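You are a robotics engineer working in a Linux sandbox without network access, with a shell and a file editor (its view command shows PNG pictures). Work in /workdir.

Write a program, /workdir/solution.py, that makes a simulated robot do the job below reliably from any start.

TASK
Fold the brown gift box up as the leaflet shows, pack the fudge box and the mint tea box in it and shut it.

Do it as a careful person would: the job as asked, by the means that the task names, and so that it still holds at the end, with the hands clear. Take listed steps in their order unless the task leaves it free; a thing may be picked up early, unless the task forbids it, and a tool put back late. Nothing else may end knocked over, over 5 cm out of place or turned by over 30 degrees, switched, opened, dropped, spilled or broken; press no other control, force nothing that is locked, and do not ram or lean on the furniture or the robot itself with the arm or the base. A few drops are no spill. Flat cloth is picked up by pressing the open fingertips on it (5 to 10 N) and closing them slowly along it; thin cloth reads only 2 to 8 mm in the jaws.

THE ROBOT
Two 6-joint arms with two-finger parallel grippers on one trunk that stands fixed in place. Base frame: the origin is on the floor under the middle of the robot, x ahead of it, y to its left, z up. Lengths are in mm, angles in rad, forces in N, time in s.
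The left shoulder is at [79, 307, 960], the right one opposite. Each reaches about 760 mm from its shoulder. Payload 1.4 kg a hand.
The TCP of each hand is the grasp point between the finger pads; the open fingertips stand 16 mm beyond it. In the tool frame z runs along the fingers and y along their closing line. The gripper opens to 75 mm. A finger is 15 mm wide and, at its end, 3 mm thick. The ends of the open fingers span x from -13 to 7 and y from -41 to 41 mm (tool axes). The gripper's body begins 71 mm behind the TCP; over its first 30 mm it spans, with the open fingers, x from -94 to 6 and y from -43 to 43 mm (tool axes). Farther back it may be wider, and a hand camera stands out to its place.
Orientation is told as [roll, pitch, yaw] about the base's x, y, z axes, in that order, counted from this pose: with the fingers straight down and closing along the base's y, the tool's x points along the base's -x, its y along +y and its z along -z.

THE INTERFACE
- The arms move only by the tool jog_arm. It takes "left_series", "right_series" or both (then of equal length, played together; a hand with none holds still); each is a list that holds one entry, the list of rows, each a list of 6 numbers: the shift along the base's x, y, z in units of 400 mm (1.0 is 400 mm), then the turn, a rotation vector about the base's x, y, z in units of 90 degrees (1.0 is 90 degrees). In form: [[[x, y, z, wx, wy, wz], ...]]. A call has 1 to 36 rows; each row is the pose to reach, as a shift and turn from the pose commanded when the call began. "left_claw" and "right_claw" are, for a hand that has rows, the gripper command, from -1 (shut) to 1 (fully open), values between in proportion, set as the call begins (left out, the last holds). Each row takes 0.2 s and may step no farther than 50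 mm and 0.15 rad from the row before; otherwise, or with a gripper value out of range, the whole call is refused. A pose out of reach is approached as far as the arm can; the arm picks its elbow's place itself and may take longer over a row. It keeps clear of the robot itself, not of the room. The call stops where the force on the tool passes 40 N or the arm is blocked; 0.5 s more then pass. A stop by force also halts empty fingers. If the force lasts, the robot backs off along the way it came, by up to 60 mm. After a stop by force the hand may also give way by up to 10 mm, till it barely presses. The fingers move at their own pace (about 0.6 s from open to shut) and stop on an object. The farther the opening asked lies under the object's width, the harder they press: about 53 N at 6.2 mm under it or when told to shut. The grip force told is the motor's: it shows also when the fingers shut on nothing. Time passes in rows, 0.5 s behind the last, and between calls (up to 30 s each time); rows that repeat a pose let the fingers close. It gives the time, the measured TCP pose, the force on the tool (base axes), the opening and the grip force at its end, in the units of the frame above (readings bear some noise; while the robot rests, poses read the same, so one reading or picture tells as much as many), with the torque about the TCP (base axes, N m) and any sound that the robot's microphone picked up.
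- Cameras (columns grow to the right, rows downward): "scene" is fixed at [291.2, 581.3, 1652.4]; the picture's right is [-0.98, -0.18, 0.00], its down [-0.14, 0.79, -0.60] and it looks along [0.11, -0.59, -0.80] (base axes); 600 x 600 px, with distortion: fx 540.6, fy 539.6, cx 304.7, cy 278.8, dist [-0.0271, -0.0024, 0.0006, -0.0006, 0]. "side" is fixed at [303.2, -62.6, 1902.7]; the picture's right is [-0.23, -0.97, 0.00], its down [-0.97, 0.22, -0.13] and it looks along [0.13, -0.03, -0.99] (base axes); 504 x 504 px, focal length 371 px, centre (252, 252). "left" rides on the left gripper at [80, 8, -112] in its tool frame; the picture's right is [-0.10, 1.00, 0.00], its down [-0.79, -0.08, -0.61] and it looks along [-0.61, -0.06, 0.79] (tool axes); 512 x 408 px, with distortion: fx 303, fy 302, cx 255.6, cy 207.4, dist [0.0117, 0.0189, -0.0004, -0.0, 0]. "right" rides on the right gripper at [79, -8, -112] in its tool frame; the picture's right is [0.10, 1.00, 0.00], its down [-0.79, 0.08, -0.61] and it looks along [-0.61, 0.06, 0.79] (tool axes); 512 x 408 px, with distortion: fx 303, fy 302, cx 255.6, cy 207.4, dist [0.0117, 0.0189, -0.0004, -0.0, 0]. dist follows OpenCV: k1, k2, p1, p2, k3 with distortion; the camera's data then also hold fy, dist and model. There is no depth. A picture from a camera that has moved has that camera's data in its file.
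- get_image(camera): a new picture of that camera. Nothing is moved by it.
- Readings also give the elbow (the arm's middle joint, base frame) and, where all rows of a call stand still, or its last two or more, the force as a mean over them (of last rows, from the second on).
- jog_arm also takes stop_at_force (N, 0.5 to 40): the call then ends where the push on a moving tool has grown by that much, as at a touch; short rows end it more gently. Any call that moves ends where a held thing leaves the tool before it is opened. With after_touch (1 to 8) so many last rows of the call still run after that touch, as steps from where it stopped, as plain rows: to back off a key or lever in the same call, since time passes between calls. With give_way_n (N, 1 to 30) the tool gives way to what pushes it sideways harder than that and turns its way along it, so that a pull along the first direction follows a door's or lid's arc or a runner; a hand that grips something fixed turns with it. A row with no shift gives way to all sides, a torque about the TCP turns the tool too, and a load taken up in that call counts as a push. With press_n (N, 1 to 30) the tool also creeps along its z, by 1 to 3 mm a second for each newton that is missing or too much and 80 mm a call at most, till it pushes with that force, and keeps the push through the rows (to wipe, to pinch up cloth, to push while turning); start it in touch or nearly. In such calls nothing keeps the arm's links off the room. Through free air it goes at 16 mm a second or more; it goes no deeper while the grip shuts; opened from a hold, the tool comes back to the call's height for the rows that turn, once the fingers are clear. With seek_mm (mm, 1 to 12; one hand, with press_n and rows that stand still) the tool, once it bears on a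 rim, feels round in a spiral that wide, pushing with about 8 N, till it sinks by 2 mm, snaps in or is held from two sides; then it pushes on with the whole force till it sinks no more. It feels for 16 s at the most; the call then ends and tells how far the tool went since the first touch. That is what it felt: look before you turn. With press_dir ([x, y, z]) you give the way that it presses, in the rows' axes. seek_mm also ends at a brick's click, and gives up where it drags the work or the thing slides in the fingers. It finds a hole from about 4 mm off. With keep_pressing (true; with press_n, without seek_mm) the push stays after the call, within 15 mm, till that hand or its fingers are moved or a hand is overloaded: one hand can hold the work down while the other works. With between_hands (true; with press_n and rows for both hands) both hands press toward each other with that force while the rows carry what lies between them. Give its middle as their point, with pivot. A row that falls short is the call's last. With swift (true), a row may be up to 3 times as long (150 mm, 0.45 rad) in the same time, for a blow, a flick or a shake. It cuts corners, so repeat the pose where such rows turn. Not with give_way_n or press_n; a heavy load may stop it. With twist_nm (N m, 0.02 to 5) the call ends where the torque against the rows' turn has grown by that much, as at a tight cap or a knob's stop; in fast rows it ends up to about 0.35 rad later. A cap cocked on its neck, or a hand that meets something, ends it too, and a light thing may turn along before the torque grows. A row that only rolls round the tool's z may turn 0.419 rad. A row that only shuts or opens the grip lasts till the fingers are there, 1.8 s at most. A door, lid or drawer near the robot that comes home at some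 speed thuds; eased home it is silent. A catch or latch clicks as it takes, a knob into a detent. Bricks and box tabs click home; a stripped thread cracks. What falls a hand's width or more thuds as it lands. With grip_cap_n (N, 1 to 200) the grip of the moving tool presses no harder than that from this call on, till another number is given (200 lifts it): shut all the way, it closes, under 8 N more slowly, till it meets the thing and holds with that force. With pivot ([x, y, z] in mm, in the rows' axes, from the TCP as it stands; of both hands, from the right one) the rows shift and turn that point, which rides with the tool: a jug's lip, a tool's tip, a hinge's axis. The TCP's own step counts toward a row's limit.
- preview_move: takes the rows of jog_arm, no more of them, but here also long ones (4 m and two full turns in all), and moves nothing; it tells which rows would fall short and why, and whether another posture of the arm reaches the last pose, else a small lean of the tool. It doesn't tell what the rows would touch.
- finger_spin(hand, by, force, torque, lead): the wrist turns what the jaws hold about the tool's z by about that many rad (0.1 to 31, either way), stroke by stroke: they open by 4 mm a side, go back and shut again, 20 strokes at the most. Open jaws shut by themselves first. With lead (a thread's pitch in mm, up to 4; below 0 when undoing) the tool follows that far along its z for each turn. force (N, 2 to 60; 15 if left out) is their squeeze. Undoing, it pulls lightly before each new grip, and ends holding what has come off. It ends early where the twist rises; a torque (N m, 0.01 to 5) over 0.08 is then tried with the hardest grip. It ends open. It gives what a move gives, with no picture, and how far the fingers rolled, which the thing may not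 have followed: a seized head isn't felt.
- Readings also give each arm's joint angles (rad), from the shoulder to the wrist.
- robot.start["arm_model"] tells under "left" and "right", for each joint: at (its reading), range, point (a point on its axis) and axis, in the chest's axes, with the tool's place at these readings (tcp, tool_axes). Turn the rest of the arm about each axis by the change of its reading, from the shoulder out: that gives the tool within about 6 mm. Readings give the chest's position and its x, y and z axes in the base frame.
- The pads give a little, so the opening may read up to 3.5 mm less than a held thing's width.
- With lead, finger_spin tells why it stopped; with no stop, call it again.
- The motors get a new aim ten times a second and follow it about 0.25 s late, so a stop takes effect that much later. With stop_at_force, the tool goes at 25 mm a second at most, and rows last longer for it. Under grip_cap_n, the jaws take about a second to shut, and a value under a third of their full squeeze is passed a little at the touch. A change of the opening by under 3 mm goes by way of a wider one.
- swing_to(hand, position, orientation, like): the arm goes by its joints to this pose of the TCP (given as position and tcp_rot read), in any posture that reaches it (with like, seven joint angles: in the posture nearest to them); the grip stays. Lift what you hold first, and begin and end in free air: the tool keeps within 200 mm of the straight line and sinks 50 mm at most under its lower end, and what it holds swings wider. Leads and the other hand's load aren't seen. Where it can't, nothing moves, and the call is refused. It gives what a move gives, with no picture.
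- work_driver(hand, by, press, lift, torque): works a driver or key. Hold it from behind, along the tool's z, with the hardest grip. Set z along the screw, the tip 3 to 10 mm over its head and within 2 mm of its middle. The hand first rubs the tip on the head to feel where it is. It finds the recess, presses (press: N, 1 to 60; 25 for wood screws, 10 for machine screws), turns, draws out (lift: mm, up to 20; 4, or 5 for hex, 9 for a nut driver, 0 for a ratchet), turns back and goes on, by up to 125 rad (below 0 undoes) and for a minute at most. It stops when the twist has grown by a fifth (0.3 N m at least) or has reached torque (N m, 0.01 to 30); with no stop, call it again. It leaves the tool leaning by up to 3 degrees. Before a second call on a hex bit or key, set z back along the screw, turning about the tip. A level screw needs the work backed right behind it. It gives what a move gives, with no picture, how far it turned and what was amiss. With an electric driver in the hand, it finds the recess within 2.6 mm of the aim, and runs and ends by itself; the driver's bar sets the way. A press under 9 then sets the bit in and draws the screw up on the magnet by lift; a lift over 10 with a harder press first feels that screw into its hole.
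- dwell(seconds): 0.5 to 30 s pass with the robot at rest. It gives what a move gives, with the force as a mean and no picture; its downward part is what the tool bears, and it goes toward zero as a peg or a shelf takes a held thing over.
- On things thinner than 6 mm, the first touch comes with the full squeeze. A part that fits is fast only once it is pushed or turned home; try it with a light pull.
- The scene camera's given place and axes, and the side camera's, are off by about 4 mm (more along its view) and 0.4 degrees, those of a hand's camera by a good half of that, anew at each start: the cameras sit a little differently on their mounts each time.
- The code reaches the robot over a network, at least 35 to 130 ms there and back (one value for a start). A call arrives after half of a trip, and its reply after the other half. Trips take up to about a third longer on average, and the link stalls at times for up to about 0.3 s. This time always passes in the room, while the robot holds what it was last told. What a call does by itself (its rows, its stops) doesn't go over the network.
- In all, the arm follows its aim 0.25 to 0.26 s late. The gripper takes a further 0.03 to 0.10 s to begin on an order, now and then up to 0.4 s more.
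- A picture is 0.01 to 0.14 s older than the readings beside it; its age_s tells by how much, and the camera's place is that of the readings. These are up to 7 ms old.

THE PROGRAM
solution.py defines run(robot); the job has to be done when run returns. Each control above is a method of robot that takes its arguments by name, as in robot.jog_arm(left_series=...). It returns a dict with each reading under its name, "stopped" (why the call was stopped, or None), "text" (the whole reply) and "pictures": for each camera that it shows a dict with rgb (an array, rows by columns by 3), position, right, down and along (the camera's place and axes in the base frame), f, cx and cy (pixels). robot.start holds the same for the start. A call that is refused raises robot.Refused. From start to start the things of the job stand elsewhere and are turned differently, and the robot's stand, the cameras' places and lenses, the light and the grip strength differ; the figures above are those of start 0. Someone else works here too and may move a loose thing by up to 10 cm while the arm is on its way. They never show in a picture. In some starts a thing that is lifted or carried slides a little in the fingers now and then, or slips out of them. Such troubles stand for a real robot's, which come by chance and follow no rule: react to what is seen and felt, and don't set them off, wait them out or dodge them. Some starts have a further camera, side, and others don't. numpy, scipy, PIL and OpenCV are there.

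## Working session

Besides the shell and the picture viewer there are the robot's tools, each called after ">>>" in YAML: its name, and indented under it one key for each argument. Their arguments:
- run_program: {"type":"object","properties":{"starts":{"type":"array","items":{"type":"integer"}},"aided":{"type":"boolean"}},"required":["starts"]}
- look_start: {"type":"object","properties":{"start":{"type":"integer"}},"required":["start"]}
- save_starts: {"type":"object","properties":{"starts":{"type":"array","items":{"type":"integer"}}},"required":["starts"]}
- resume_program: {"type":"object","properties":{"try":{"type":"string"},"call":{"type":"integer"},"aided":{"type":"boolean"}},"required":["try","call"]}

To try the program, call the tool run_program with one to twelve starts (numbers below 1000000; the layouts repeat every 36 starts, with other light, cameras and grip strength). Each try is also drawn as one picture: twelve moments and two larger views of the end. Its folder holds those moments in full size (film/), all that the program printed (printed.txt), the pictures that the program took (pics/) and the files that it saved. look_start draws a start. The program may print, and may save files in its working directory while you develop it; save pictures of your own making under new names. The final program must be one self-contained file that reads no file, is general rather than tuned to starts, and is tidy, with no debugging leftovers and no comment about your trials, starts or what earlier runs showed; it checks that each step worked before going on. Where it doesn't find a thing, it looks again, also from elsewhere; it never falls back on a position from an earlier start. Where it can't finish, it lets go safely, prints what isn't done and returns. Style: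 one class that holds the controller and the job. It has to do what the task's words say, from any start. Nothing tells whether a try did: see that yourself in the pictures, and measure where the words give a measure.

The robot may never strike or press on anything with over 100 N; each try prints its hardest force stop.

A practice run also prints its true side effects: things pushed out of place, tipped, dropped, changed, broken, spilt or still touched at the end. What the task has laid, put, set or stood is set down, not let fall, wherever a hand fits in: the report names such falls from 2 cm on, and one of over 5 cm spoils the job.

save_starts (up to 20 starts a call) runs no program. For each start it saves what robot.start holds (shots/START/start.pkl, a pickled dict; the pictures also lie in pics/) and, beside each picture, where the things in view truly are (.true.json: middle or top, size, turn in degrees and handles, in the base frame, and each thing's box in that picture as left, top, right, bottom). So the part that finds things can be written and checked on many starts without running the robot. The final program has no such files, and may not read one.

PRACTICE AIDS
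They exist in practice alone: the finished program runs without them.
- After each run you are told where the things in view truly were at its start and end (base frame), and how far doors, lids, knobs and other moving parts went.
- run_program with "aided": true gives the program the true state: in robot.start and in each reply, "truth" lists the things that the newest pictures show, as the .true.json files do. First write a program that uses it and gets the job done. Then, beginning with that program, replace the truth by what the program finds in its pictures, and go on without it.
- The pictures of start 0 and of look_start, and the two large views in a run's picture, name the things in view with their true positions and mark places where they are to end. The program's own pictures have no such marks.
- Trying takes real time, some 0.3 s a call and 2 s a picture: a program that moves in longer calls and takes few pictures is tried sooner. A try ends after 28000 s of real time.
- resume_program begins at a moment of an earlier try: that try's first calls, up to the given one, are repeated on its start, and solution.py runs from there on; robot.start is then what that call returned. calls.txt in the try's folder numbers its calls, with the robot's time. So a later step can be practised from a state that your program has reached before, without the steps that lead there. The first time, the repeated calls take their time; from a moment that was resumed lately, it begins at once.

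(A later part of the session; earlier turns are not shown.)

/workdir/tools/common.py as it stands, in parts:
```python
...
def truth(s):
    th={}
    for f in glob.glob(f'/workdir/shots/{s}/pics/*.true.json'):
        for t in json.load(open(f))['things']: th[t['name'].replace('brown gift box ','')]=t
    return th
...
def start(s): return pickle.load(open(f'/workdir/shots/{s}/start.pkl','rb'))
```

View /workdir/v/a.png

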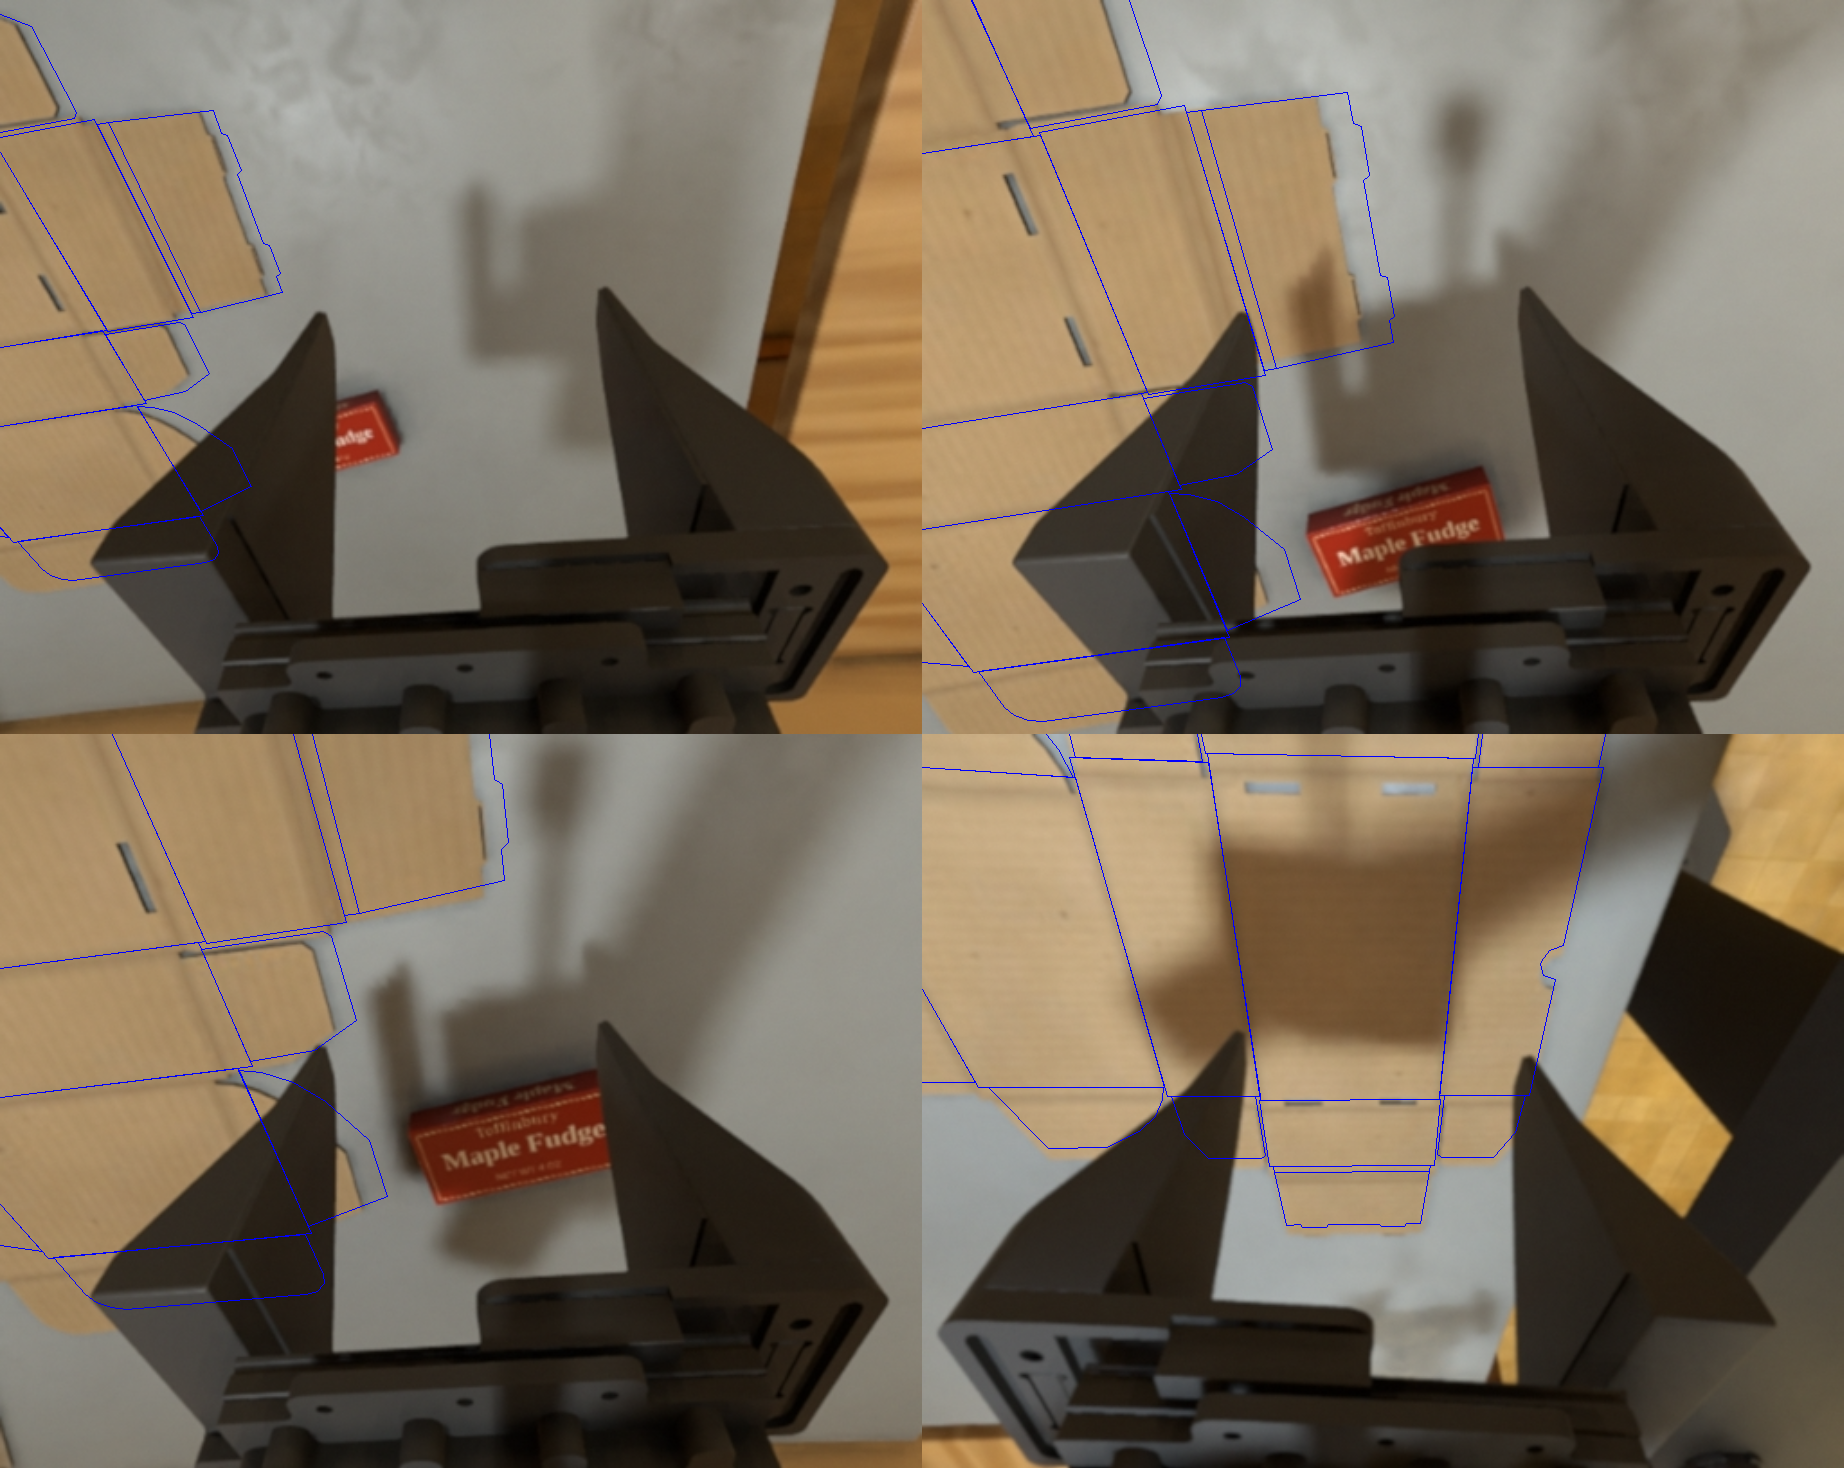

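View /workdir/v/b.png

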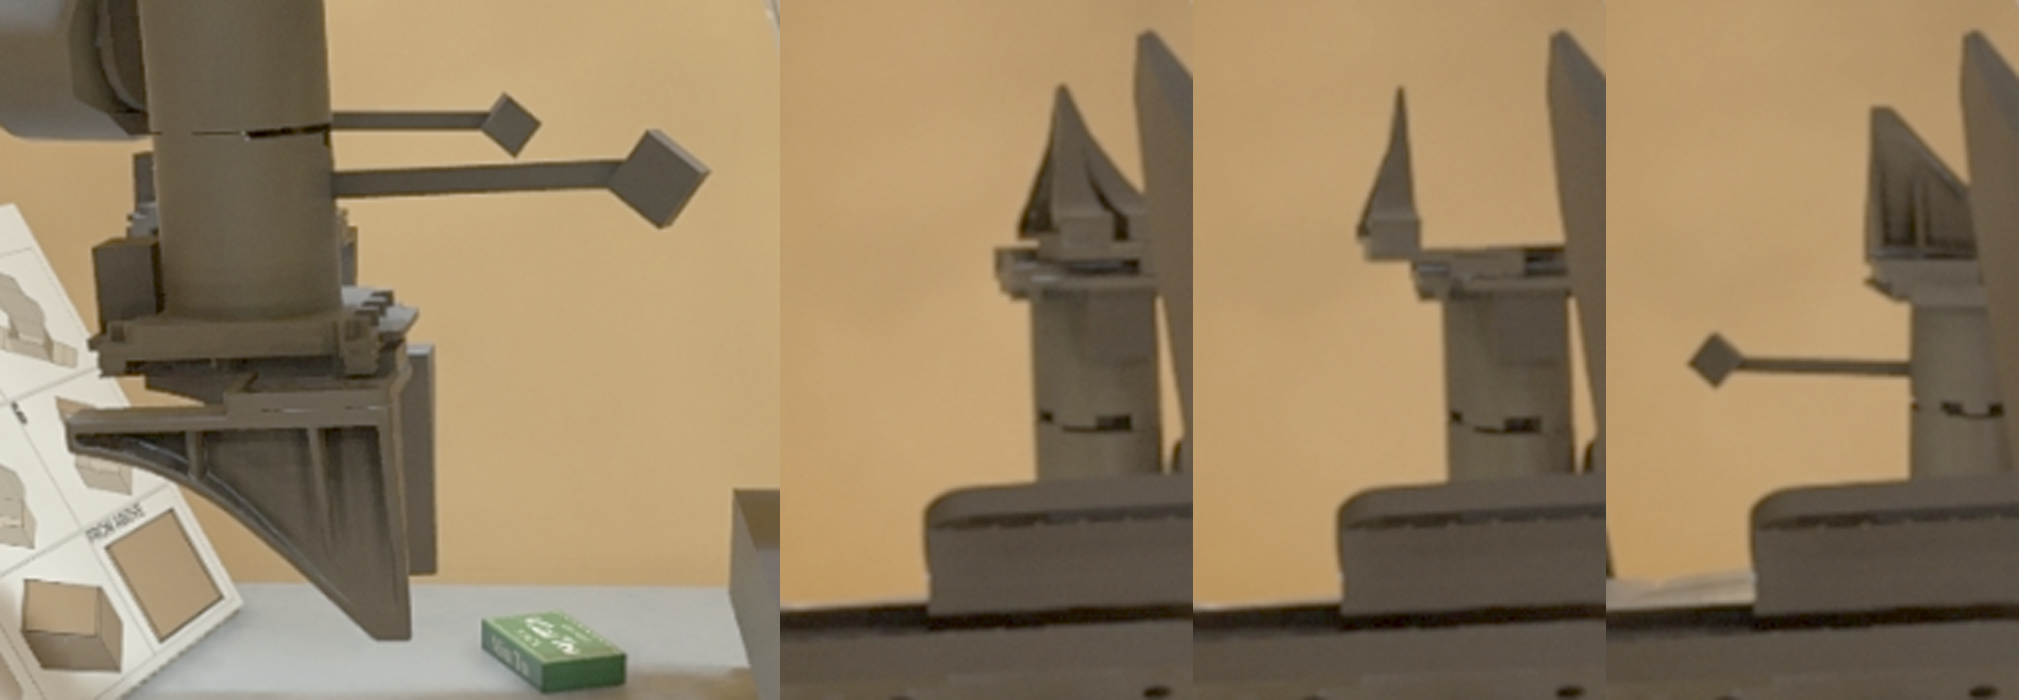

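```bash
cd /workdir && cat > exp/lib0.py <<'E'
import numpy as np, pickle, time
from scipy.spatial.transform import Rotation as Rot
np.set_printoptions(suppress=True, precision=1, linewidth=200)
DOWN = np.diag([-1., 1., -1.])
H = ('left', 'right')
def rpy2R(r): return Rot.from_euler('xyz', r).as_matrix() @ DOWN
def R2rpy(R): return Rot.from_matrix(R @ DOWN).as_euler('xyz')
def rot(axis, deg): return Rot.from_rotvec(np.array(axis, float) / np.linalg.norm(axis) * np.radians(deg)).as_matrix()
def Rx(d): return rot([1, 0, 0], d)
def Ry(d): return rot([0, 1, 0], d)
def Rz(d): return rot([0, 0, 1], d)
def A(*a): return np.array(a, float)
def frame(z, x):
    z = np.array(z, float); z /= np.linalg.norm(z)
    x = np.array(x, float); x -= z * (x @ z); x /= np.linalg.norm(x)
    return np.c_[x, np.cross(z, x), z]
class Kin:
    def __init__(s, m, chest):
        k = [0, 1, 3, 4, 5, 6]
        s.at = np.array(m['at'])[k]; s.rng = np.array(m['range'])[k]
        s.pt = np.array(m['point'])[k] + chest; s.ax = np.array(m['axis'])[k]
        s.ax /= np.linalg.norm(s.ax, axis=1)[:, None]
        s.tcp = np.array(m['tcp']) + chest; s.R = Rot.from_matrix(np.array(m['tool_axes']).T).as_matrix()
    def fk(s, q):
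        Rs = Rot.from_rotvec(s.ax * (q - s.at)[:, None]).as_matrix()
        R = np.eye(3); t = np.zeros(3); ax = []; pt = []
        for i in range(6):
            ax.append(R @ s.ax[i]); pt.append(R @ s.pt[i] + t)
            t = t + R @ (s.pt[i] - Rs[i] @ s.pt[i]); R = R @ Rs[i]
        return R @ s.tcp + t, R @ s.R, np.array(ax), np.array(pt)
    def ik(s, p, R, q):
        q = q.copy()
        for it in range(40):
            pp, RR, ax, pt = s.fk(q)
            e = np.r_[(p - pp) / 300, Rot.from_matrix(R @ RR.T).as_rotvec()]
            if np.abs(e).max() < 1e-4: break
            J = np.r_[np.cross(ax, pp - pt).T / 300, ax.T]
            d = J.T @ np.linalg.solve(J @ J.T + 1e-4 * np.eye(6), e)
            q += d * min(1, .4 / np.abs(d).max())
        m = np.minimum(q - s.rng[:, 0], s.rng[:, 1] - q)
        return q, (m.min() if np.abs(e).max() < 1e-3 else -9)
class Rb:
    def __init__(s, robot, model=None):
        s.r = robot; s.last = robot.start; s.log = []; s.n = 0
        s.cmd = {h: s.pose(h) for h in H}
        s.truth = {}
        s.note(robot.start)
        m = robot.start.get('arm_model', model)
        s.kin = {h: Kin(m[h], np.array(robot.start['chest position'])) for h in H}
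    def q(s, h): return np.array(s.last[h + '_joint angles'])[[0, 1, 3, 4, 5, 6]]
    def note(s, rep):
        for t in rep.get('truth', []) or []:
            s.truth[t['name'].replace('brown gift box ', '')] = t
    def pose(s, h): return np.array(s.last[h + '_position']), rpy2R(s.last[h + '_tcp_rot'])
    def force(s, h): return np.array(s.last[h + '_ft_force'])
    def pic(s, cam):
        rep = s.r.get_image(camera=cam); s.note(rep)
        s.log.append(('pic', cam, {k: v for k, v in rep.items()}, {k: v for k, v in s.last.items() if k != 'pictures'}))
        return rep
    def hs(s, rep):
        sh = lambda n: ''.join(w[0].upper() if w in H else w[:2] for w in n.split()[3:])
        return ' '.join(f"{sh(t['name'])}={t['now']:.0f}" for t in sorted(rep.get('truth', []), key=lambda t: t['name']) if 'now' in t and abs(t['now']) > .5) + ' ' + ''.join(f"box{t['centre']} {t['yaw']} tilt {t['tilt']}" for t in rep.get('truth', []) if t['name'] == 'brown gift box')
    def box(s):
        t = s.truth['brown gift box']; s.bc = A(*t['centre'][:2], 740); s.bR = Rz(t['yaw'] + 90)
    def B(s, tip, R, off=(0, 0, 16)):
        """TCP pose for a tool point `off` at box coordinates `tip`, R in box axes."""
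        R = s.bR @ R
        return s.bc + s.bR @ A(*tip) - R @ A(*off), R
    def inbox(s, h, off=(0, 0, 16)):
        p, R = s.pose(h); return s.bR.T @ (p + R @ A(*off) - s.bc)
    def go(s, left=None, right=None, step=40., astep=0.13, hold=0, claw=None, verbose=False, quiet=False, **kw):
        """left/right: a pose (p,R) or list of poses, same count."""
        way = {h: (w if isinstance(w, list) else [w]) for h, w in (('left', left), ('right', right)) if w is not None}
        n = max(len(w) for w in way.values())
        rows = {h: [] for h in way}; cur = {h: s.cmd[h] for h in way}
        for i in range(n):
            tg = {h: way[h][min(i, len(way[h]) - 1)] for h in way}
            k = 1
            for h in way:
                k = max(k, int(np.ceil(np.linalg.norm(tg[h][0] - cur[h][0]) / step)), int(np.ceil(Rot.from_matrix(tg[h][1] @ cur[h][1].T).magnitude() / astep)))
            for h in way:
                w = Rot.from_matrix(tg[h][1] @ cur[h][1].T).as_rotvec()
                for j in range(1, k + 1):
                    rows[h].append((cur[h][0] + (tg[h][0] - cur[h][0]) * j / k, Rot.from_rotvec(w * j / k).as_matrix() @ cur[h][1]))
                cur[h] = (np.array(tg[h][0], float), tg[h][1])
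        for h in way:
            q = s.q(h)
            for i, (p, R) in enumerate(rows[h]):
                q, m = s.kin[h].ik(p, R, q)
                if m < 0.01: s.save(); raise RuntimeError(f'{h} row {i} of {len(rows[h])} unreachable {p} q {np.degrees(q)} m {m}')
            rows[h] += [rows[h][-1]] * hold
        N = len(next(iter(rows.values())))
        for a in range(0, N, 36):
            args = dict(kw)
            for h in way:
                p0, R0 = s.cmd[h]
                args[h + '_series'] = [[list(map(float, np.r_[(p - p0) / 400, Rot.from_matrix(R @ R0.T).as_rotvec() / (np.pi / 2)])) for p, R in rows[h][a:a + 36]]]
                if claw and h in claw: args[h + '_claw'] = claw[h]
            rep = s.r.jog_arm(**args); s.last = rep; s.note(rep); s.n += 1
            for h in way: s.cmd[h] = rows[h][a:a + 36][-1]
            if verbose: print(rep['text'])
            extra = [l for l in rep['text'].split('\n') if not any(k in l for k in ('time_s', '_position', 'tcp_rot', 'ft_force', '_moment', 'finger_gap', 'gripper_force', 'joint angles', '_elbow', 'joints allow', 'chest '))]
            if extra: print('   NOTE', extra)
            if rep['stopped'] or 'out of reach' in rep['text']:
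                print('   STOPPED', rep['stopped'])
                for h in way: s.cmd[h] = s.pose(h)
                break
        if not quiet:
          for h in way:
            p, R = s.pose(h)
            print(f't={rep["time_s"]:.1f} {h[0]} tip', s.inbox(h), 'err', s.bR.T @ (p - s.cmd[h][0]), np.degrees(s.bR.T @ Rot.from_matrix(R @ s.cmd[h][1].T).as_rotvec()), 'F', s.bR.T @ s.force(h), 'gap', rep[h + '_finger_gap'], s.hs(rep))
        return rep
    def save(s, name='log.pkl'):
        pickle.dump(s.log, open(name, 'wb'))
E
cat > exp/e2.py <<'E'
def run(robot):
    r = Rb(robot); r.box()
    Rr = Rx(20) @ DOWN
    r.go(right=r.B((0, -50, 120), Rr), claw={'right': -1})
    for z in (30, 10, 5, 0, -5, -10, -15):
        r.go(right=r.B((0, -50, z), Rr), step=20)
    off = (0, 39, 16)
    for tilt in (45,):
        Rl = Rx(-tilt) @ DOWN
        r.go(left=r.B((0, 262, 100), Rl, off))
        for z in (30, 10, 5, 0, -5, -10):
            r.go(left=r.B((0, 262, z), Rl, off), step=20)
        r.pic('left')
        for v in (250, 240, 230, 220, 210):
            r.go(left=r.B((0, v, -10), Rl, off), step=5)
        r.pic('left')
        for z in (-5, 0, 10, 20, 40):
            r.go(left=r.B((0, 210, z), Rl, off), step=5)
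        r.pic('left'); r.pic('scene')
    r.save()
E
cat exp/lib0.py exp/e2.py > solution.py
cat > tools/sheet.py <<'E'
import sys,glob,cv2,numpy as np,re
# sheet.py RUN [cols] [width] [regex]
d=sorted(glob.glob(f'/workdir/runs/{int(sys.argv[1]):03d}_*'))[0] if sys.argv[1]!='last' else sorted(glob.glob('/workdir/runs/*'),key=lambda x:int(x.split('/')[-1].split('_')[0]))[-1]
cols=int(sys.argv[2]) if len(sys.argv)>2 else 3; w=int(sys.argv[3]) if len(sys.argv)>3 else 512
fs=sorted(f for f in glob.glob(d+'/pics/*.png') if '/000_' not in f and (len(sys.argv)<5 or re.search(sys.argv[4],f.split('/')[-1])))
ims=[]
for f in fs:
    im=cv2.imread(f); h=int(w*.8)
    if im.shape[0]==im.shape[1]: n=im.shape[0]; im=im[n//10:n//10+int(n*.8)]
    else: im=im[::-1,::-1]
    im=cv2.resize(im,(w,h),interpolation=cv2.INTER_AREA if w<512 else cv2.INTER_CUBIC); cv2.putText(im,f.split('/')[-1][:-4],(4,16),0,.55,(255,255,0),2); ims.append(im)
while len(ims)%cols: ims.append(ims[0]*0)
cv2.imwrite('/workdir/v/a.png',np.vstack([np.hstack(ims[i:i+cols]) for i in range(0,len(ims),cols)])); print(d,len(fs))
E
```

```text
(no output)
```

>>> run_program:
  starts: [0]
  aided: true

```text
start 0: the program ran to its end; ended at 28 s after 29 calls; force stops 1, the hardest at 40 N; side effects: welcome box is still touched; picture: runs/004_start0/film.png
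truly, at the start (base frame, mm): brown gift box middle [412.0, -100.0, 741.0], turned -86.0 degrees; fudge box middle [576.0, 158.0, 750.0], turned 102.0 degrees; brown gift box inside top [416.0, -99.0, 743.0], turned -86.0 degrees; mint tea box middle [464.0, -472.0, 750.0], turned 11.0 degrees; brown gift box right inner wall middle [426.0, -306.0, 741.0], turned to 0.0 degrees (shut 90.0, open 0.0); brown gift box left inner wall middle [398.0, 107.0, 741.0], turned to 0.0 degrees (shut 90.0, open 0.0); brown gift box right wall top middle [423.0, -271.0, 741.0], turned to 0.0 degrees (shut 90.0, open 0.0); brown gift box right front ear middle [325.0, -234.0, 741.0], turned to -0.0 degrees (shut 90.0, open 0.0); brown gift box left wall top middle [400.0, 72.0, 741.0], turned to 0.0 degrees (shut 90.0, open 0.0); brown gift box right outer wall middle [421.0, -235.0, 741.0], turned to 0.0 degrees (shut 90.0, open 0.0)
truly, at the end (base frame, mm): brown gift box middle [412.0, -113.0, 741.0], turned -85.0 degrees; fudge box middle [576.0, 158.0, 750.0], turned 102.0 degrees; brown gift box inside top [416.0, -112.0, 743.0], turned -85.0 degrees; mint tea box middle [464.0, -472.0, 750.0], turned 11.0 degrees; brown gift box left inner wall middle [395.0, 94.0, 742.0], turned to -0.0 degrees (shut 90.0, open 0.0); brown gift box left wall top middle [398.0, 59.0, 742.0], turned to -0.0 degrees (shut 90.0, open 0.0); brown gift box right outer wall middle [423.0, -248.0, 742.0], turned to 0.0 degrees (shut 90.0, open 0.0); brown gift box left outer wall middle [401.0, 23.0, 742.0], turned to 0.0 degrees (shut 90.0, open 0.0); brown gift box back wall middle [509.0, -105.0, 741.0], turned to -0.0 degrees (shut 90.0, open 0.0); brown gift box front wall middle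 [316.0, -121.0, 742.0], turned to 0.2 degrees (shut 90.0, open 0.0); brown gift box right back ear middle [518.0, -233.0, 742.0], turned to 0.0 degrees (shut 90.0, open 0.0); brown gift box right wall top middle [426.0, -284.0, 742.0], turned to 0.0 degrees (shut 90.0, open 0.0); brown gift box right front ear middle [328.0, -249.0, 742.0], turned to 0.0 degrees (shut 90.0, open 0.0); brown gift box left back ear middle [496.0, 24.0, 742.0], turned to 0.0 degrees (shut 90.0, open 0.0); brown gift box left front ear middle [307.0, 8.0, 742.0], turned to -0.0 degrees (shut 90.0, open 0.0); brown gift box right inner wall middle [429.0, -319.0, 742.0], turned to 0.0 degrees (shut 90.0, open 0.0)
truly, parts that move: brown gift box right inner wall turns from 90 (shut) to 0 (open) degrees: 0 at the start, 0 to 0 on the way, 0 at the end; brown gift box left inner wall turns from 90 (shut) to 0 (open) degrees: 0 at the start, 0 to 0 on the way, -0 at the end; brown gift box right wall top turns from 90 (shut) to 0 (open) degrees: 0 at the start, 0 to 0 on the way, 0 at the end; brown gift box right front ear turns from 90 (shut) to 0 (open) degrees: -0 at the start, -0 to -0 on the way, 0 at the end; brown gift box left wall top turns from 90 (shut) to 0 (open) degrees: 0 at the start, 0 to 0 on the way, -0 at the end; brown gift box right outer wall turns from 90 (shut) to 0 (open) degrees: 0 at the start, 0 to 0 on the way, 0 at the end; brown gift box front wall turns from 90 (shut) to 0 (open) degrees: 0 at the start, 0 to 0.2 on the way, 0.2 at the end; brown gift box back wall turns from 90 (shut) to 0 (open) degrees: -0 at the start, -0 to -0 on the way, -0 at the end
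 err [6.1 1.6 8.9] [ 0.5 -1.1 -0.2] F [ 0.1 -0.4  1.5] gap 75.1  box[412.0, -100.0, 741.0] -86.0 tilt 0
t=15.1 l tip [  5.8 236.2  35.1] err [5.7 1.7 7.6] [ 0.5 -1.  -0.2] F [0.7 1.1 1.1] gap 75.1  box[412.0, -100.0, 741.0] -86.0 tilt 0
t=15.9 l tip [  6.4 235.3  29.9] err [6.2 0.8 7.4] [ 0.5 -1.2 -0.3] F [0.9 0.7 2.5] gap 75.0  box[412.0, -100.0, 741.0] -86.0 tilt 0
t=16.6 l tip [  6.5 235.5  29.5] err [ 6.3  1.  12. ] [ 0.4 -1.2 -0.2] F [0.8 1.1 4.3] gap 75.0  box[412.0, -100.0, 741.0] -86.0 tilt 0
t=17.9 l tip [  7.5 232.5  29.7] err [ 7.2 10.1 12.2] [ 0.2 -0.4  0.9] F [-0.4  6.4  7.1] gap 75.1  box[412.0, -100.0, 741.0] -86.0 tilt 0
t=18.8 l tip [  8.5 230.1  29.7] err [ 8.2 17.6 12.2] [0.5 0.5 2.2] F [ 1.   9.4 11.9] gap 75.0  box[412.0, -100.0, 741.0] -86.0 tilt 0
t=20.0 l tip [  9.3 228.5  29. ] err [ 8.9 25.7 11.7] [1.6 1.3 3.4] F [-0.5 14.3 15.3] gap 75.1  box[412.0, -100.0, 741.0] -86.0 tilt 0
t=21.2 l tip [ 10.8 222.2  28.2] err [10.3 29.1 11.2] [3.3 0.9 3.7] F [-0.9 14.9 16.3] gap 75.1  box[412.0, -100.0, 741.0] -86.0 tilt 0
   NOTE ['stops so far: 1, the hardest at 40 N', 'stopped in row 1 (left hand): the force on the tool passed its limit at 40 N (the readings are from after the stop); the commanded pose is now the measured one']
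   STOPPED stopped in row 1 (left hand): the force on the tool passed its limit at 40 N (the readings are from after the stop); the commanded pose is now the measured one
t=21.8 l tip [ 12.6 220.1  29.7] err [0. 0. 0.] [0. 0. 0.] F [-0.4 -0.1  0. ] gap 75.0  box[412.0, -100.0, 741.0] -86.0 tilt 0
   NOTE ['stops so far: 1, the hardest at 40 N']
t=24.1 l tip [  8.7 194.2  30.2] err [ 8.2 11.4  8. ] [ 2.1 -1.2  1.2] F [-0.4  4.9  5.2] gap 75.1  box[412.0, -109.0, 742.0] -86.0 tilt 0
   NOTE ['stops so far: 1, the hardest at 40 N']
t=24.8 l tip [  8.9 193.2  30.4] err [ 8.4 10.4  3.2] [ 1.9 -1.3  1.2] F [0.3 4.4 4.2] gap 75.1  box[412.0, -111.0, 741.0] -85.0 tilt 0
   NOTE ['stops so far: 1, the hardest at 40 N']
t=25.8 l tip [  8.4 192.4  31.6] err [ 7.9  9.6 -5.6] [ 1.9 -1.3  1.1] F [1.2 3.4 0.4] gap 75.1  box[412.0, -112.0, 741.0] -85.0 tilt 0
   NOTE ['stops so far: 1, the hardest at 40 N']
t=26.8 l tip [  3.4 191.8  31.9] err [  3.1   8.9 -15.3] [ 2.2 -0.3  0.8] F [ 1.4  2.2 -1.1] gap 75.1  box[412.0, -113.0, 741.0] -85.0 tilt 0
   NOTE ['stops so far: 1, the hardest at 40 N']
t=28.2 l tip [ -1.8 187.1  53.4] err [ -1.8   4.5 -14. ] [1.1 0.4 0.1] F [ 0.7 -0.  -2.3] gap 75.1  box[412.0, -113.0, 741.0] -85.0 tilt 0
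```

```bash
cd /workdir && head -14 runs/004_start0/printed.txt | cut -c1-110; python3 tools/sheet.py last 2 640
```

```text
t=3.0 r tip [ -5.6 -55.5 121.6] err [-5.4 -5.2  1.7] [-1.1  0.1  1.2] F [-2.7 -0.1 -0.2] gap 0.0  box[412.0, -
t=4.6 r tip [  1.3 -51.4  38.4] err [ 1.2 -1.3  8.5] [-0.6 -0.3  0.3] F [ 0.4 -0.1  1.2] gap 0.0  box[412.0, -
t=5.4 r tip [  2.  -51.6  18.9] err [ 1.9 -1.5  9. ] [-0.5 -0.5  0.2] F [-0.7 -0.4  1.2] gap 0.0  box[412.0, -
t=6.1 r tip [  5.3 -51.4  14.7] err [ 5.1 -1.3  9.8] [-0.4 -1.1  0.2] F [0.8 0.9 0.9] gap 0.0  box[412.0, -100
t=6.9 r tip [  4.5 -51.2   9.8] err [ 4.3 -1.1  9.9] [-0.4 -1.1  0.2] F [0.3 0.3 0.8] gap 0.0  box[412.0, -100
t=7.7 r tip [  5.  -50.9   4.4] err [ 4.7 -0.8  9.5] [-0.4 -1.1  0.2] F [-0.1 -0.4  0.6] gap 0.0  box[412.0, -
t=8.4 r tip [  5.8 -50.2   3. ] err [ 5.4 -0.1 13.1] [-0.4 -1.3  0.3] F [ 0.3 -0.6  2.9] gap 0.0  box[412.0, -
t=9.2 r tip [  5.8 -50.1   2.5] err [ 5.4 -0.  17.6] [-0.4 -1.3  0.3] F [-1.1 -1.6  6.3] gap 0.0  box[412.0, -
t=11.4 l tip [ -0.8 238.6 133.7] err [-0.9  3.8  6.4] [ 1.6 -1.1 -0.7] F [0.8 0.7 1.5] gap 75.1  box[412.0, -1
t=12.8 l tip [  1.8 236.2  66.2] err [1.8 1.6 8.8] [ 0.7 -0.4 -0.3] F [ 0.7 -0.1  1.4] gap 75.1  box[412.0, -1
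t=13.6 l tip [  3.6 236.7  45.8] err [3.6 2.1 8.3] [ 0.6 -0.4 -0.2] F [ 0.3 -0.8  0.5] gap 75.1  box[412.0, -1
t=14.3 l tip [  6.2 236.2  41.4] err [6.1 1.6 8.9] [ 0.5 -1.1 -0.2] F [ 0.1 -0.4  1.5] gap 75.1  box[412.0, -1
t=15.1 l tip [  5.8 236.2  35.1] err [5.7 1.7 7.6] [ 0.5 -1.  -0.2] F [0.7 1.1 1.1] gap 75.1  box[412.0, -100.
t=15.9 l tip [  6.4 235.3  29.9] err [6.2 0.8 7.4] [ 0.5 -1.2 -0.3] F [0.9 0.7 2.5] gap 75.0  box[412.0, -100.
/workdir/runs/004_start0 4
```

View /workdir/v/a.png

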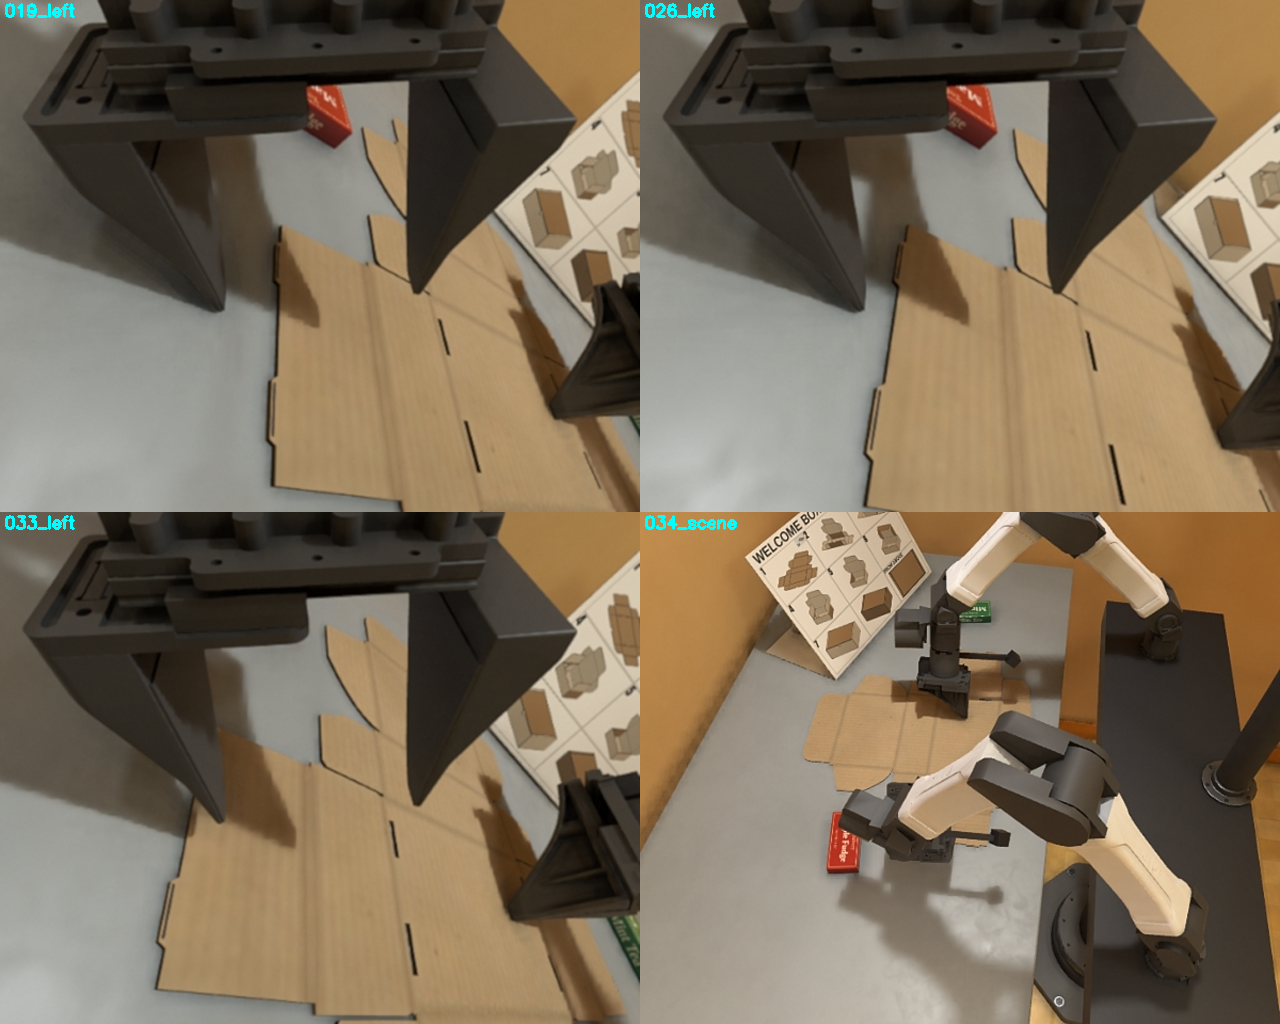

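```bash
cd /workdir && python3 - <<'E'
s=open('exp/lib0.py').read()
s=s.replace("            if verbose: print(rep['text'])\n","            s.log.append(('jog', {h: rows[h][a:a + 36] for h in way}, {k: v for k, v in rep.items() if k != 'pictures'}, dict(s.cmd)))\n            if verbose: print(rep['text'])\n")
s=s.replace("'joints allow', 'chest '","'joints allow', 'chest ', 'stops so far'")
open('exp/lib0.py','w').write(s)
E
cat > exp/e3.py <<'E'
def run(robot):
    r = Rb(robot); r.box()
    r.log.append(('start', {k: v for k, v in robot.start.items() if k != 'pictures'}))
    rng = np.random.default_rng(1)
    for h, sg in (('left', 1), ('right', -1)):
        o = 'left' if h == 'right' else 'right'
        r.go(**{o: (A(300, -sg * 450, 930), DOWN)}, quiet=True)
        n = 0
        while n < 22:
            R = Rx(-sg * rng.uniform(-10, 50)) @ Ry(rng.uniform(-35, 10)) @ Rz(rng.uniform(-100, 100)) @ DOWN
            tip = A(rng.uniform(-100, 130), sg * rng.uniform(-50, 170), rng.uniform(75, 110))
            try:
                r.go(**{h: r.B(tip, R)}, quiet=True)
            except RuntimeError: continue
            r.pic(h); n += 1
            if n % 4 == 0:
                d = rng.normal(size=3); d /= np.linalg.norm(d)
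                for k in list(range(1, 7)) + list(range(5, -7, -1)):
                    r.go(**{h: r.B(tip + 3 * k * d, R)}, quiet=True)
                    if k == 6: r.pic(h)
                r.pic(h)
    r.save()
E
cat exp/lib0.py exp/e3.py > solution.py
```

```text
(no output)
```

>>> run_program:
  starts: [0,6]
  aided: true

```text
start 0: the program ran to its end; ended at 255 s after 290 calls; force stops 0; side effects: none; picture: runs/005_start0/film.png
truly, at the start (base frame, mm): brown gift box middle [412.0, -100.0, 741.0], turned -86.0 degrees; fudge box middle [576.0, 158.0, 750.0], turned 102.0 degrees; brown gift box inside top [416.0, -99.0, 743.0], turned -86.0 degrees; mint tea box middle [464.0, -472.0, 750.0], turned 11.0 degrees; brown gift box right inner wall middle [426.0, -306.0, 741.0], turned to 0.0 degrees (shut 90.0, open 0.0); brown gift box left inner wall middle [398.0, 107.0, 741.0], turned to 0.0 degrees (shut 90.0, open 0.0); brown gift box right wall top middle [423.0, -271.0, 741.0], turned to 0.0 degrees (shut 90.0, open 0.0); brown gift box right front ear middle [325.0, -234.0, 741.0], turned to -0.0 degrees (shut 90.0, open 0.0); brown gift box left wall top middle [400.0, 72.0, 741.0], turned to 0.0 degrees (shut 90.0, open 0.0); brown gift box right outer wall middle [421.0, -235.0, 741.0], turned to 0.0 degrees (shut 90.0, open 0.0)
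truly, at the end (base frame, mm): brown gift box middle [412.0, -100.0, 741.0], turned -86.0 degrees; fudge box middle [576.0, 158.0, 750.0], turned 102.0 degrees; brown gift box inside top [416.0, -99.0, 743.0], turned -86.0 degrees; mint tea box middle [464.0, -472.0, 750.0], turned 11.0 degrees; brown gift box right outer wall middle [421.0, -235.0, 741.0], turned to 0.0 degrees (shut 90.0, open 0.0); brown gift box right back ear middle [515.0, -222.0, 741.0], turned to 0.0 degrees (shut 90.0, open 0.0); brown gift box back wall middle [508.0, -93.0, 741.0], turned to -0.0 degrees (shut 90.0, open 0.0); brown gift box right wall top middle [423.0, -271.0, 741.0], turned to 0.0 degrees (shut 90.0, open 0.0); brown gift box right front ear middle [325.0, -234.0, 741.0], turned to -0.0 degrees (shut 90.0, open 0.0); brown gift box front wall middle [316.0, -106.0, 741.0], turned to 0.0 degrees (shut 90.0, open 0.0); brown gift box right inner wall middle [426.0, -306.0, 741.0], turned to 0.0 degrees (shut 90.0, open 0.0); brown gift box right lid wing middle [612.0, -203.0, 741.0], turned to 0.0 degrees (shut 90.0, open 0.0); brown gift box lid middle [603.0, -87.0, 741.0], turned to -0.0 degrees (shut 90.0, open 0.0); brown gift box left outer wall middle [403.0, 36.0, 741.0], turned to 0.0 degrees (shut 90.0, open 0.0); brown gift box left back ear middle [498.0, 35.0, 741.0], turned to 0.0 degrees (shut 90.0, open 0.0); brown gift box left front ear middle [308.0, 22.0, 741.0], turned to -0.0 degrees (shut 90.0, open 0.0)
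truly, parts that move: brown gift box right inner wall turns from 90 (shut) to 0 (open) degrees: 0 at the start, 0 to 0 on the way, 0 at the end; brown gift box left inner wall turns from 90 (shut) to 0 (open) degrees: 0 at the start, 0 to 0 on the way, 0 at the end; brown gift box right wall top turns from 90 (shut) to 0 (open) degrees: 0 at the start, 0 to 0 on the way, 0 at the end; brown gift box right front ear turns from 90 (shut) to 0 (open) degrees: -0 at the start, -0 to -0 on the way, -0 at the end; brown gift box left wall top turns from 90 (shut) to 0 (open) degrees: 0 at the start, 0 to 0 on the way, 0 at the end; brown gift box right outer wall turns from 90 (shut) to 0 (open) degrees: 0 at the start, 0 to 0 on the way, 0 at the end; brown gift box right back ear turns from 90 (shut) to 0 (open) degrees: 0 at the start, 0 to 0 on the way, 0 at the end; brown gift box front wall turns from 90 (shut) to 0 (open) degrees: 0 at the start, 0 to 0 on the way, 0 at the end

start 6: the program crashed; ended at 123 s after 138 calls; force stops 0; side effects: none; picture: runs/005_start6/film.png
truly, at the start (base frame, mm): brown gift box middle [432.0, 9.0, 741.0], turned -91.0 degrees; fudge box middle [459.0, 365.0, 750.0], turned 72.0 degrees; brown gift box inside top [436.0, 9.0, 743.0], turned -91.0 degrees; mint tea box middle [497.0, -298.0, 750.0], turned 76.0 degrees; brown gift box left front ear middle [339.0, 140.0, 741.0], turned to -0.0 degrees (shut 90.0, open 0.0); brown gift box front wall middle [335.0, 11.0, 741.0], turned to 0.0 degrees (shut 90.0, open 0.0); brown gift box left outer wall middle [434.0, 145.0, 741.0], turned to 0.0 degrees (shut 90.0, open 0.0); brown gift box left wall top middle [435.0, 181.0, 741.0], turned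 to 0.0 degrees (shut 90.0, open 0.0); brown gift box left inner wall middle [436.0, 216.0, 741.0], turned to 0.0 degrees (shut 90.0, open 0.0); brown gift box left back ear middle [529.0, 136.0, 741.0], turned to 0.0 degrees (shut 90.0, open 0.0); brown gift box right front ear middle [334.0, -118.0, 741.0], turned to -0.0 degrees (shut 90.0, open 0.0); brown gift box back wall middle [528.0, 7.0, 741.0], turned to -0.0 degrees (shut 90.0, open 0.0); brown gift box right outer wall middle [429.0, -127.0, 741.0], turned to 0.0 degrees (shut 90.0, open 0.0); brown gift box right wall top middle [428.0, -163.0, 741.0], turned to 0.0 degrees (shut 90.0, open 0.0); brown gift box left lid wing middle [626.0, 122.0, 741.0], turned to 0.0 degrees (shut 90.0, open 0.0); brown gift box right back ear middle [524.0, -121.0, 741.0], turned to 0.0 degrees (shut 90.0, open 0.0)
truly, at the end (base frame, mm): brown gift box middle [432.0, 9.0, 741.0], turned -91.0 degrees; fudge box middle [459.0, 365.0, 750.0], turned 72.0 degrees; brown gift box inside top [436.0, 9.0, 743.0], turned -91.0 degrees; mint tea box middle [497.0, -298.0, 750.0], turned 76.0 degrees; brown gift box left back ear middle [529.0, 136.0, 741.0], turned to 0.0 degrees (shut 90.0, open 0.0); brown gift box back wall middle [528.0, 7.0, 741.0], turned to -0.0 degrees (shut 90.0, open 0.0); brown gift box left outer wall middle [434.0, 145.0, 741.0], turned to 0.0 degrees (shut 90.0, open 0.0); brown gift box left lid wing middle [626.0, 122.0, 741.0], turned to 0.0 degrees (shut 90.0, open 0.0); brown gift box left wall top middle [435.0, 181.0, 741.0], turned to 0.0 degrees (shut 90.0, open 0.0); brown gift box lid middle [623.0, 6.0, 741.0], turned to 0.0 degrees (shut 90.0, open 0.0); brown gift box left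 inner wall middle [436.0, 216.0, 741.0], turned to 0.0 degrees (shut 90.0, open 0.0); brown gift box left front ear middle [339.0, 140.0, 741.0], turned to -0.0 degrees (shut 90.0, open 0.0); brown gift box front wall middle [335.0, 11.0, 741.0], turned to 0.0 degrees (shut 90.0, open 0.0); brown gift box right back ear middle [524.0, -121.0, 741.0], turned to 0.0 degrees (shut 90.0, open 0.0); brown gift box tuck flap middle [714.0, 4.0, 741.0], turned to -0.0 degrees (shut 90.0, open 0.0); brown gift box right lid wing middle [622.0, -111.0, 741.0], turned to 0.0 degrees (shut 90.0, open 0.0)
truly, parts that move: brown gift box left front ear turns from 90 (shut) to 0 (open) degrees: -0 at the start, -0 to -0 on the way, -0 at the end; brown gift box front wall turns from 90 (shut) to 0 (open) degrees: 0 at the start, 0 to 0 on the way, 0 at the end; brown gift box left outer wall turns from 90 (shut) to 0 (open) degrees: 0 at the start, 0 to 0 on the way, 0 at the end; brown gift box left wall top turns from 90 (shut) to 0 (open) degrees: 0 at the start, 0 to 0 on the way, 0 at the end; brown gift box left inner wall turns from 90 (shut) to 0 (open) degrees: 0 at the start, 0 to 0 on the way, 0 at the end; brown gift box left back ear turns from 90 (shut) to 0 (open) degrees: 0 at the start, 0 to 0 on the way, 0 at the end; brown gift box right front ear turns from 90 (shut) to 0 (open) degrees: -0 at the start, -0 to -0 on the way, -0 at the end; brown gift box back wall turns from 90 (shut) to 0 (open) degrees: -0 at the start, -0 to -0 on the way, -0 at the end
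Traceback (most recent call last):
  File "solution.py", line 134, in run
    r.go(**{h: r.B(tip + 3 * k * d, R)}, quiet=True)
    ~~~~^^^^^^^^^^^^^^^^^^^^^^^^^^^^^^^^^^^^^^^^^^^^
  File "solution.py", line 90, in go
    if m < 0.01: s.save(); raise RuntimeError(f'{h} row {i} of {len(rows[h])} unreachable {p} q {np.degrees(q)} m {m}')
                           ^^^^^^^^^^^^^^^^^^^^^^^^^^^^^^^^^^^^^^^^^^^^^^^^^^^^^^^^^^^^^^^^^^^^^^^^^^^^^^^^^^^^^^^^^^^^
RuntimeError: left row 0 of 1 unreachable [521.3  70.6 840.9] q [ 21.9  85.1  -3.6  91.1  70.9 -18.9] m -9
```

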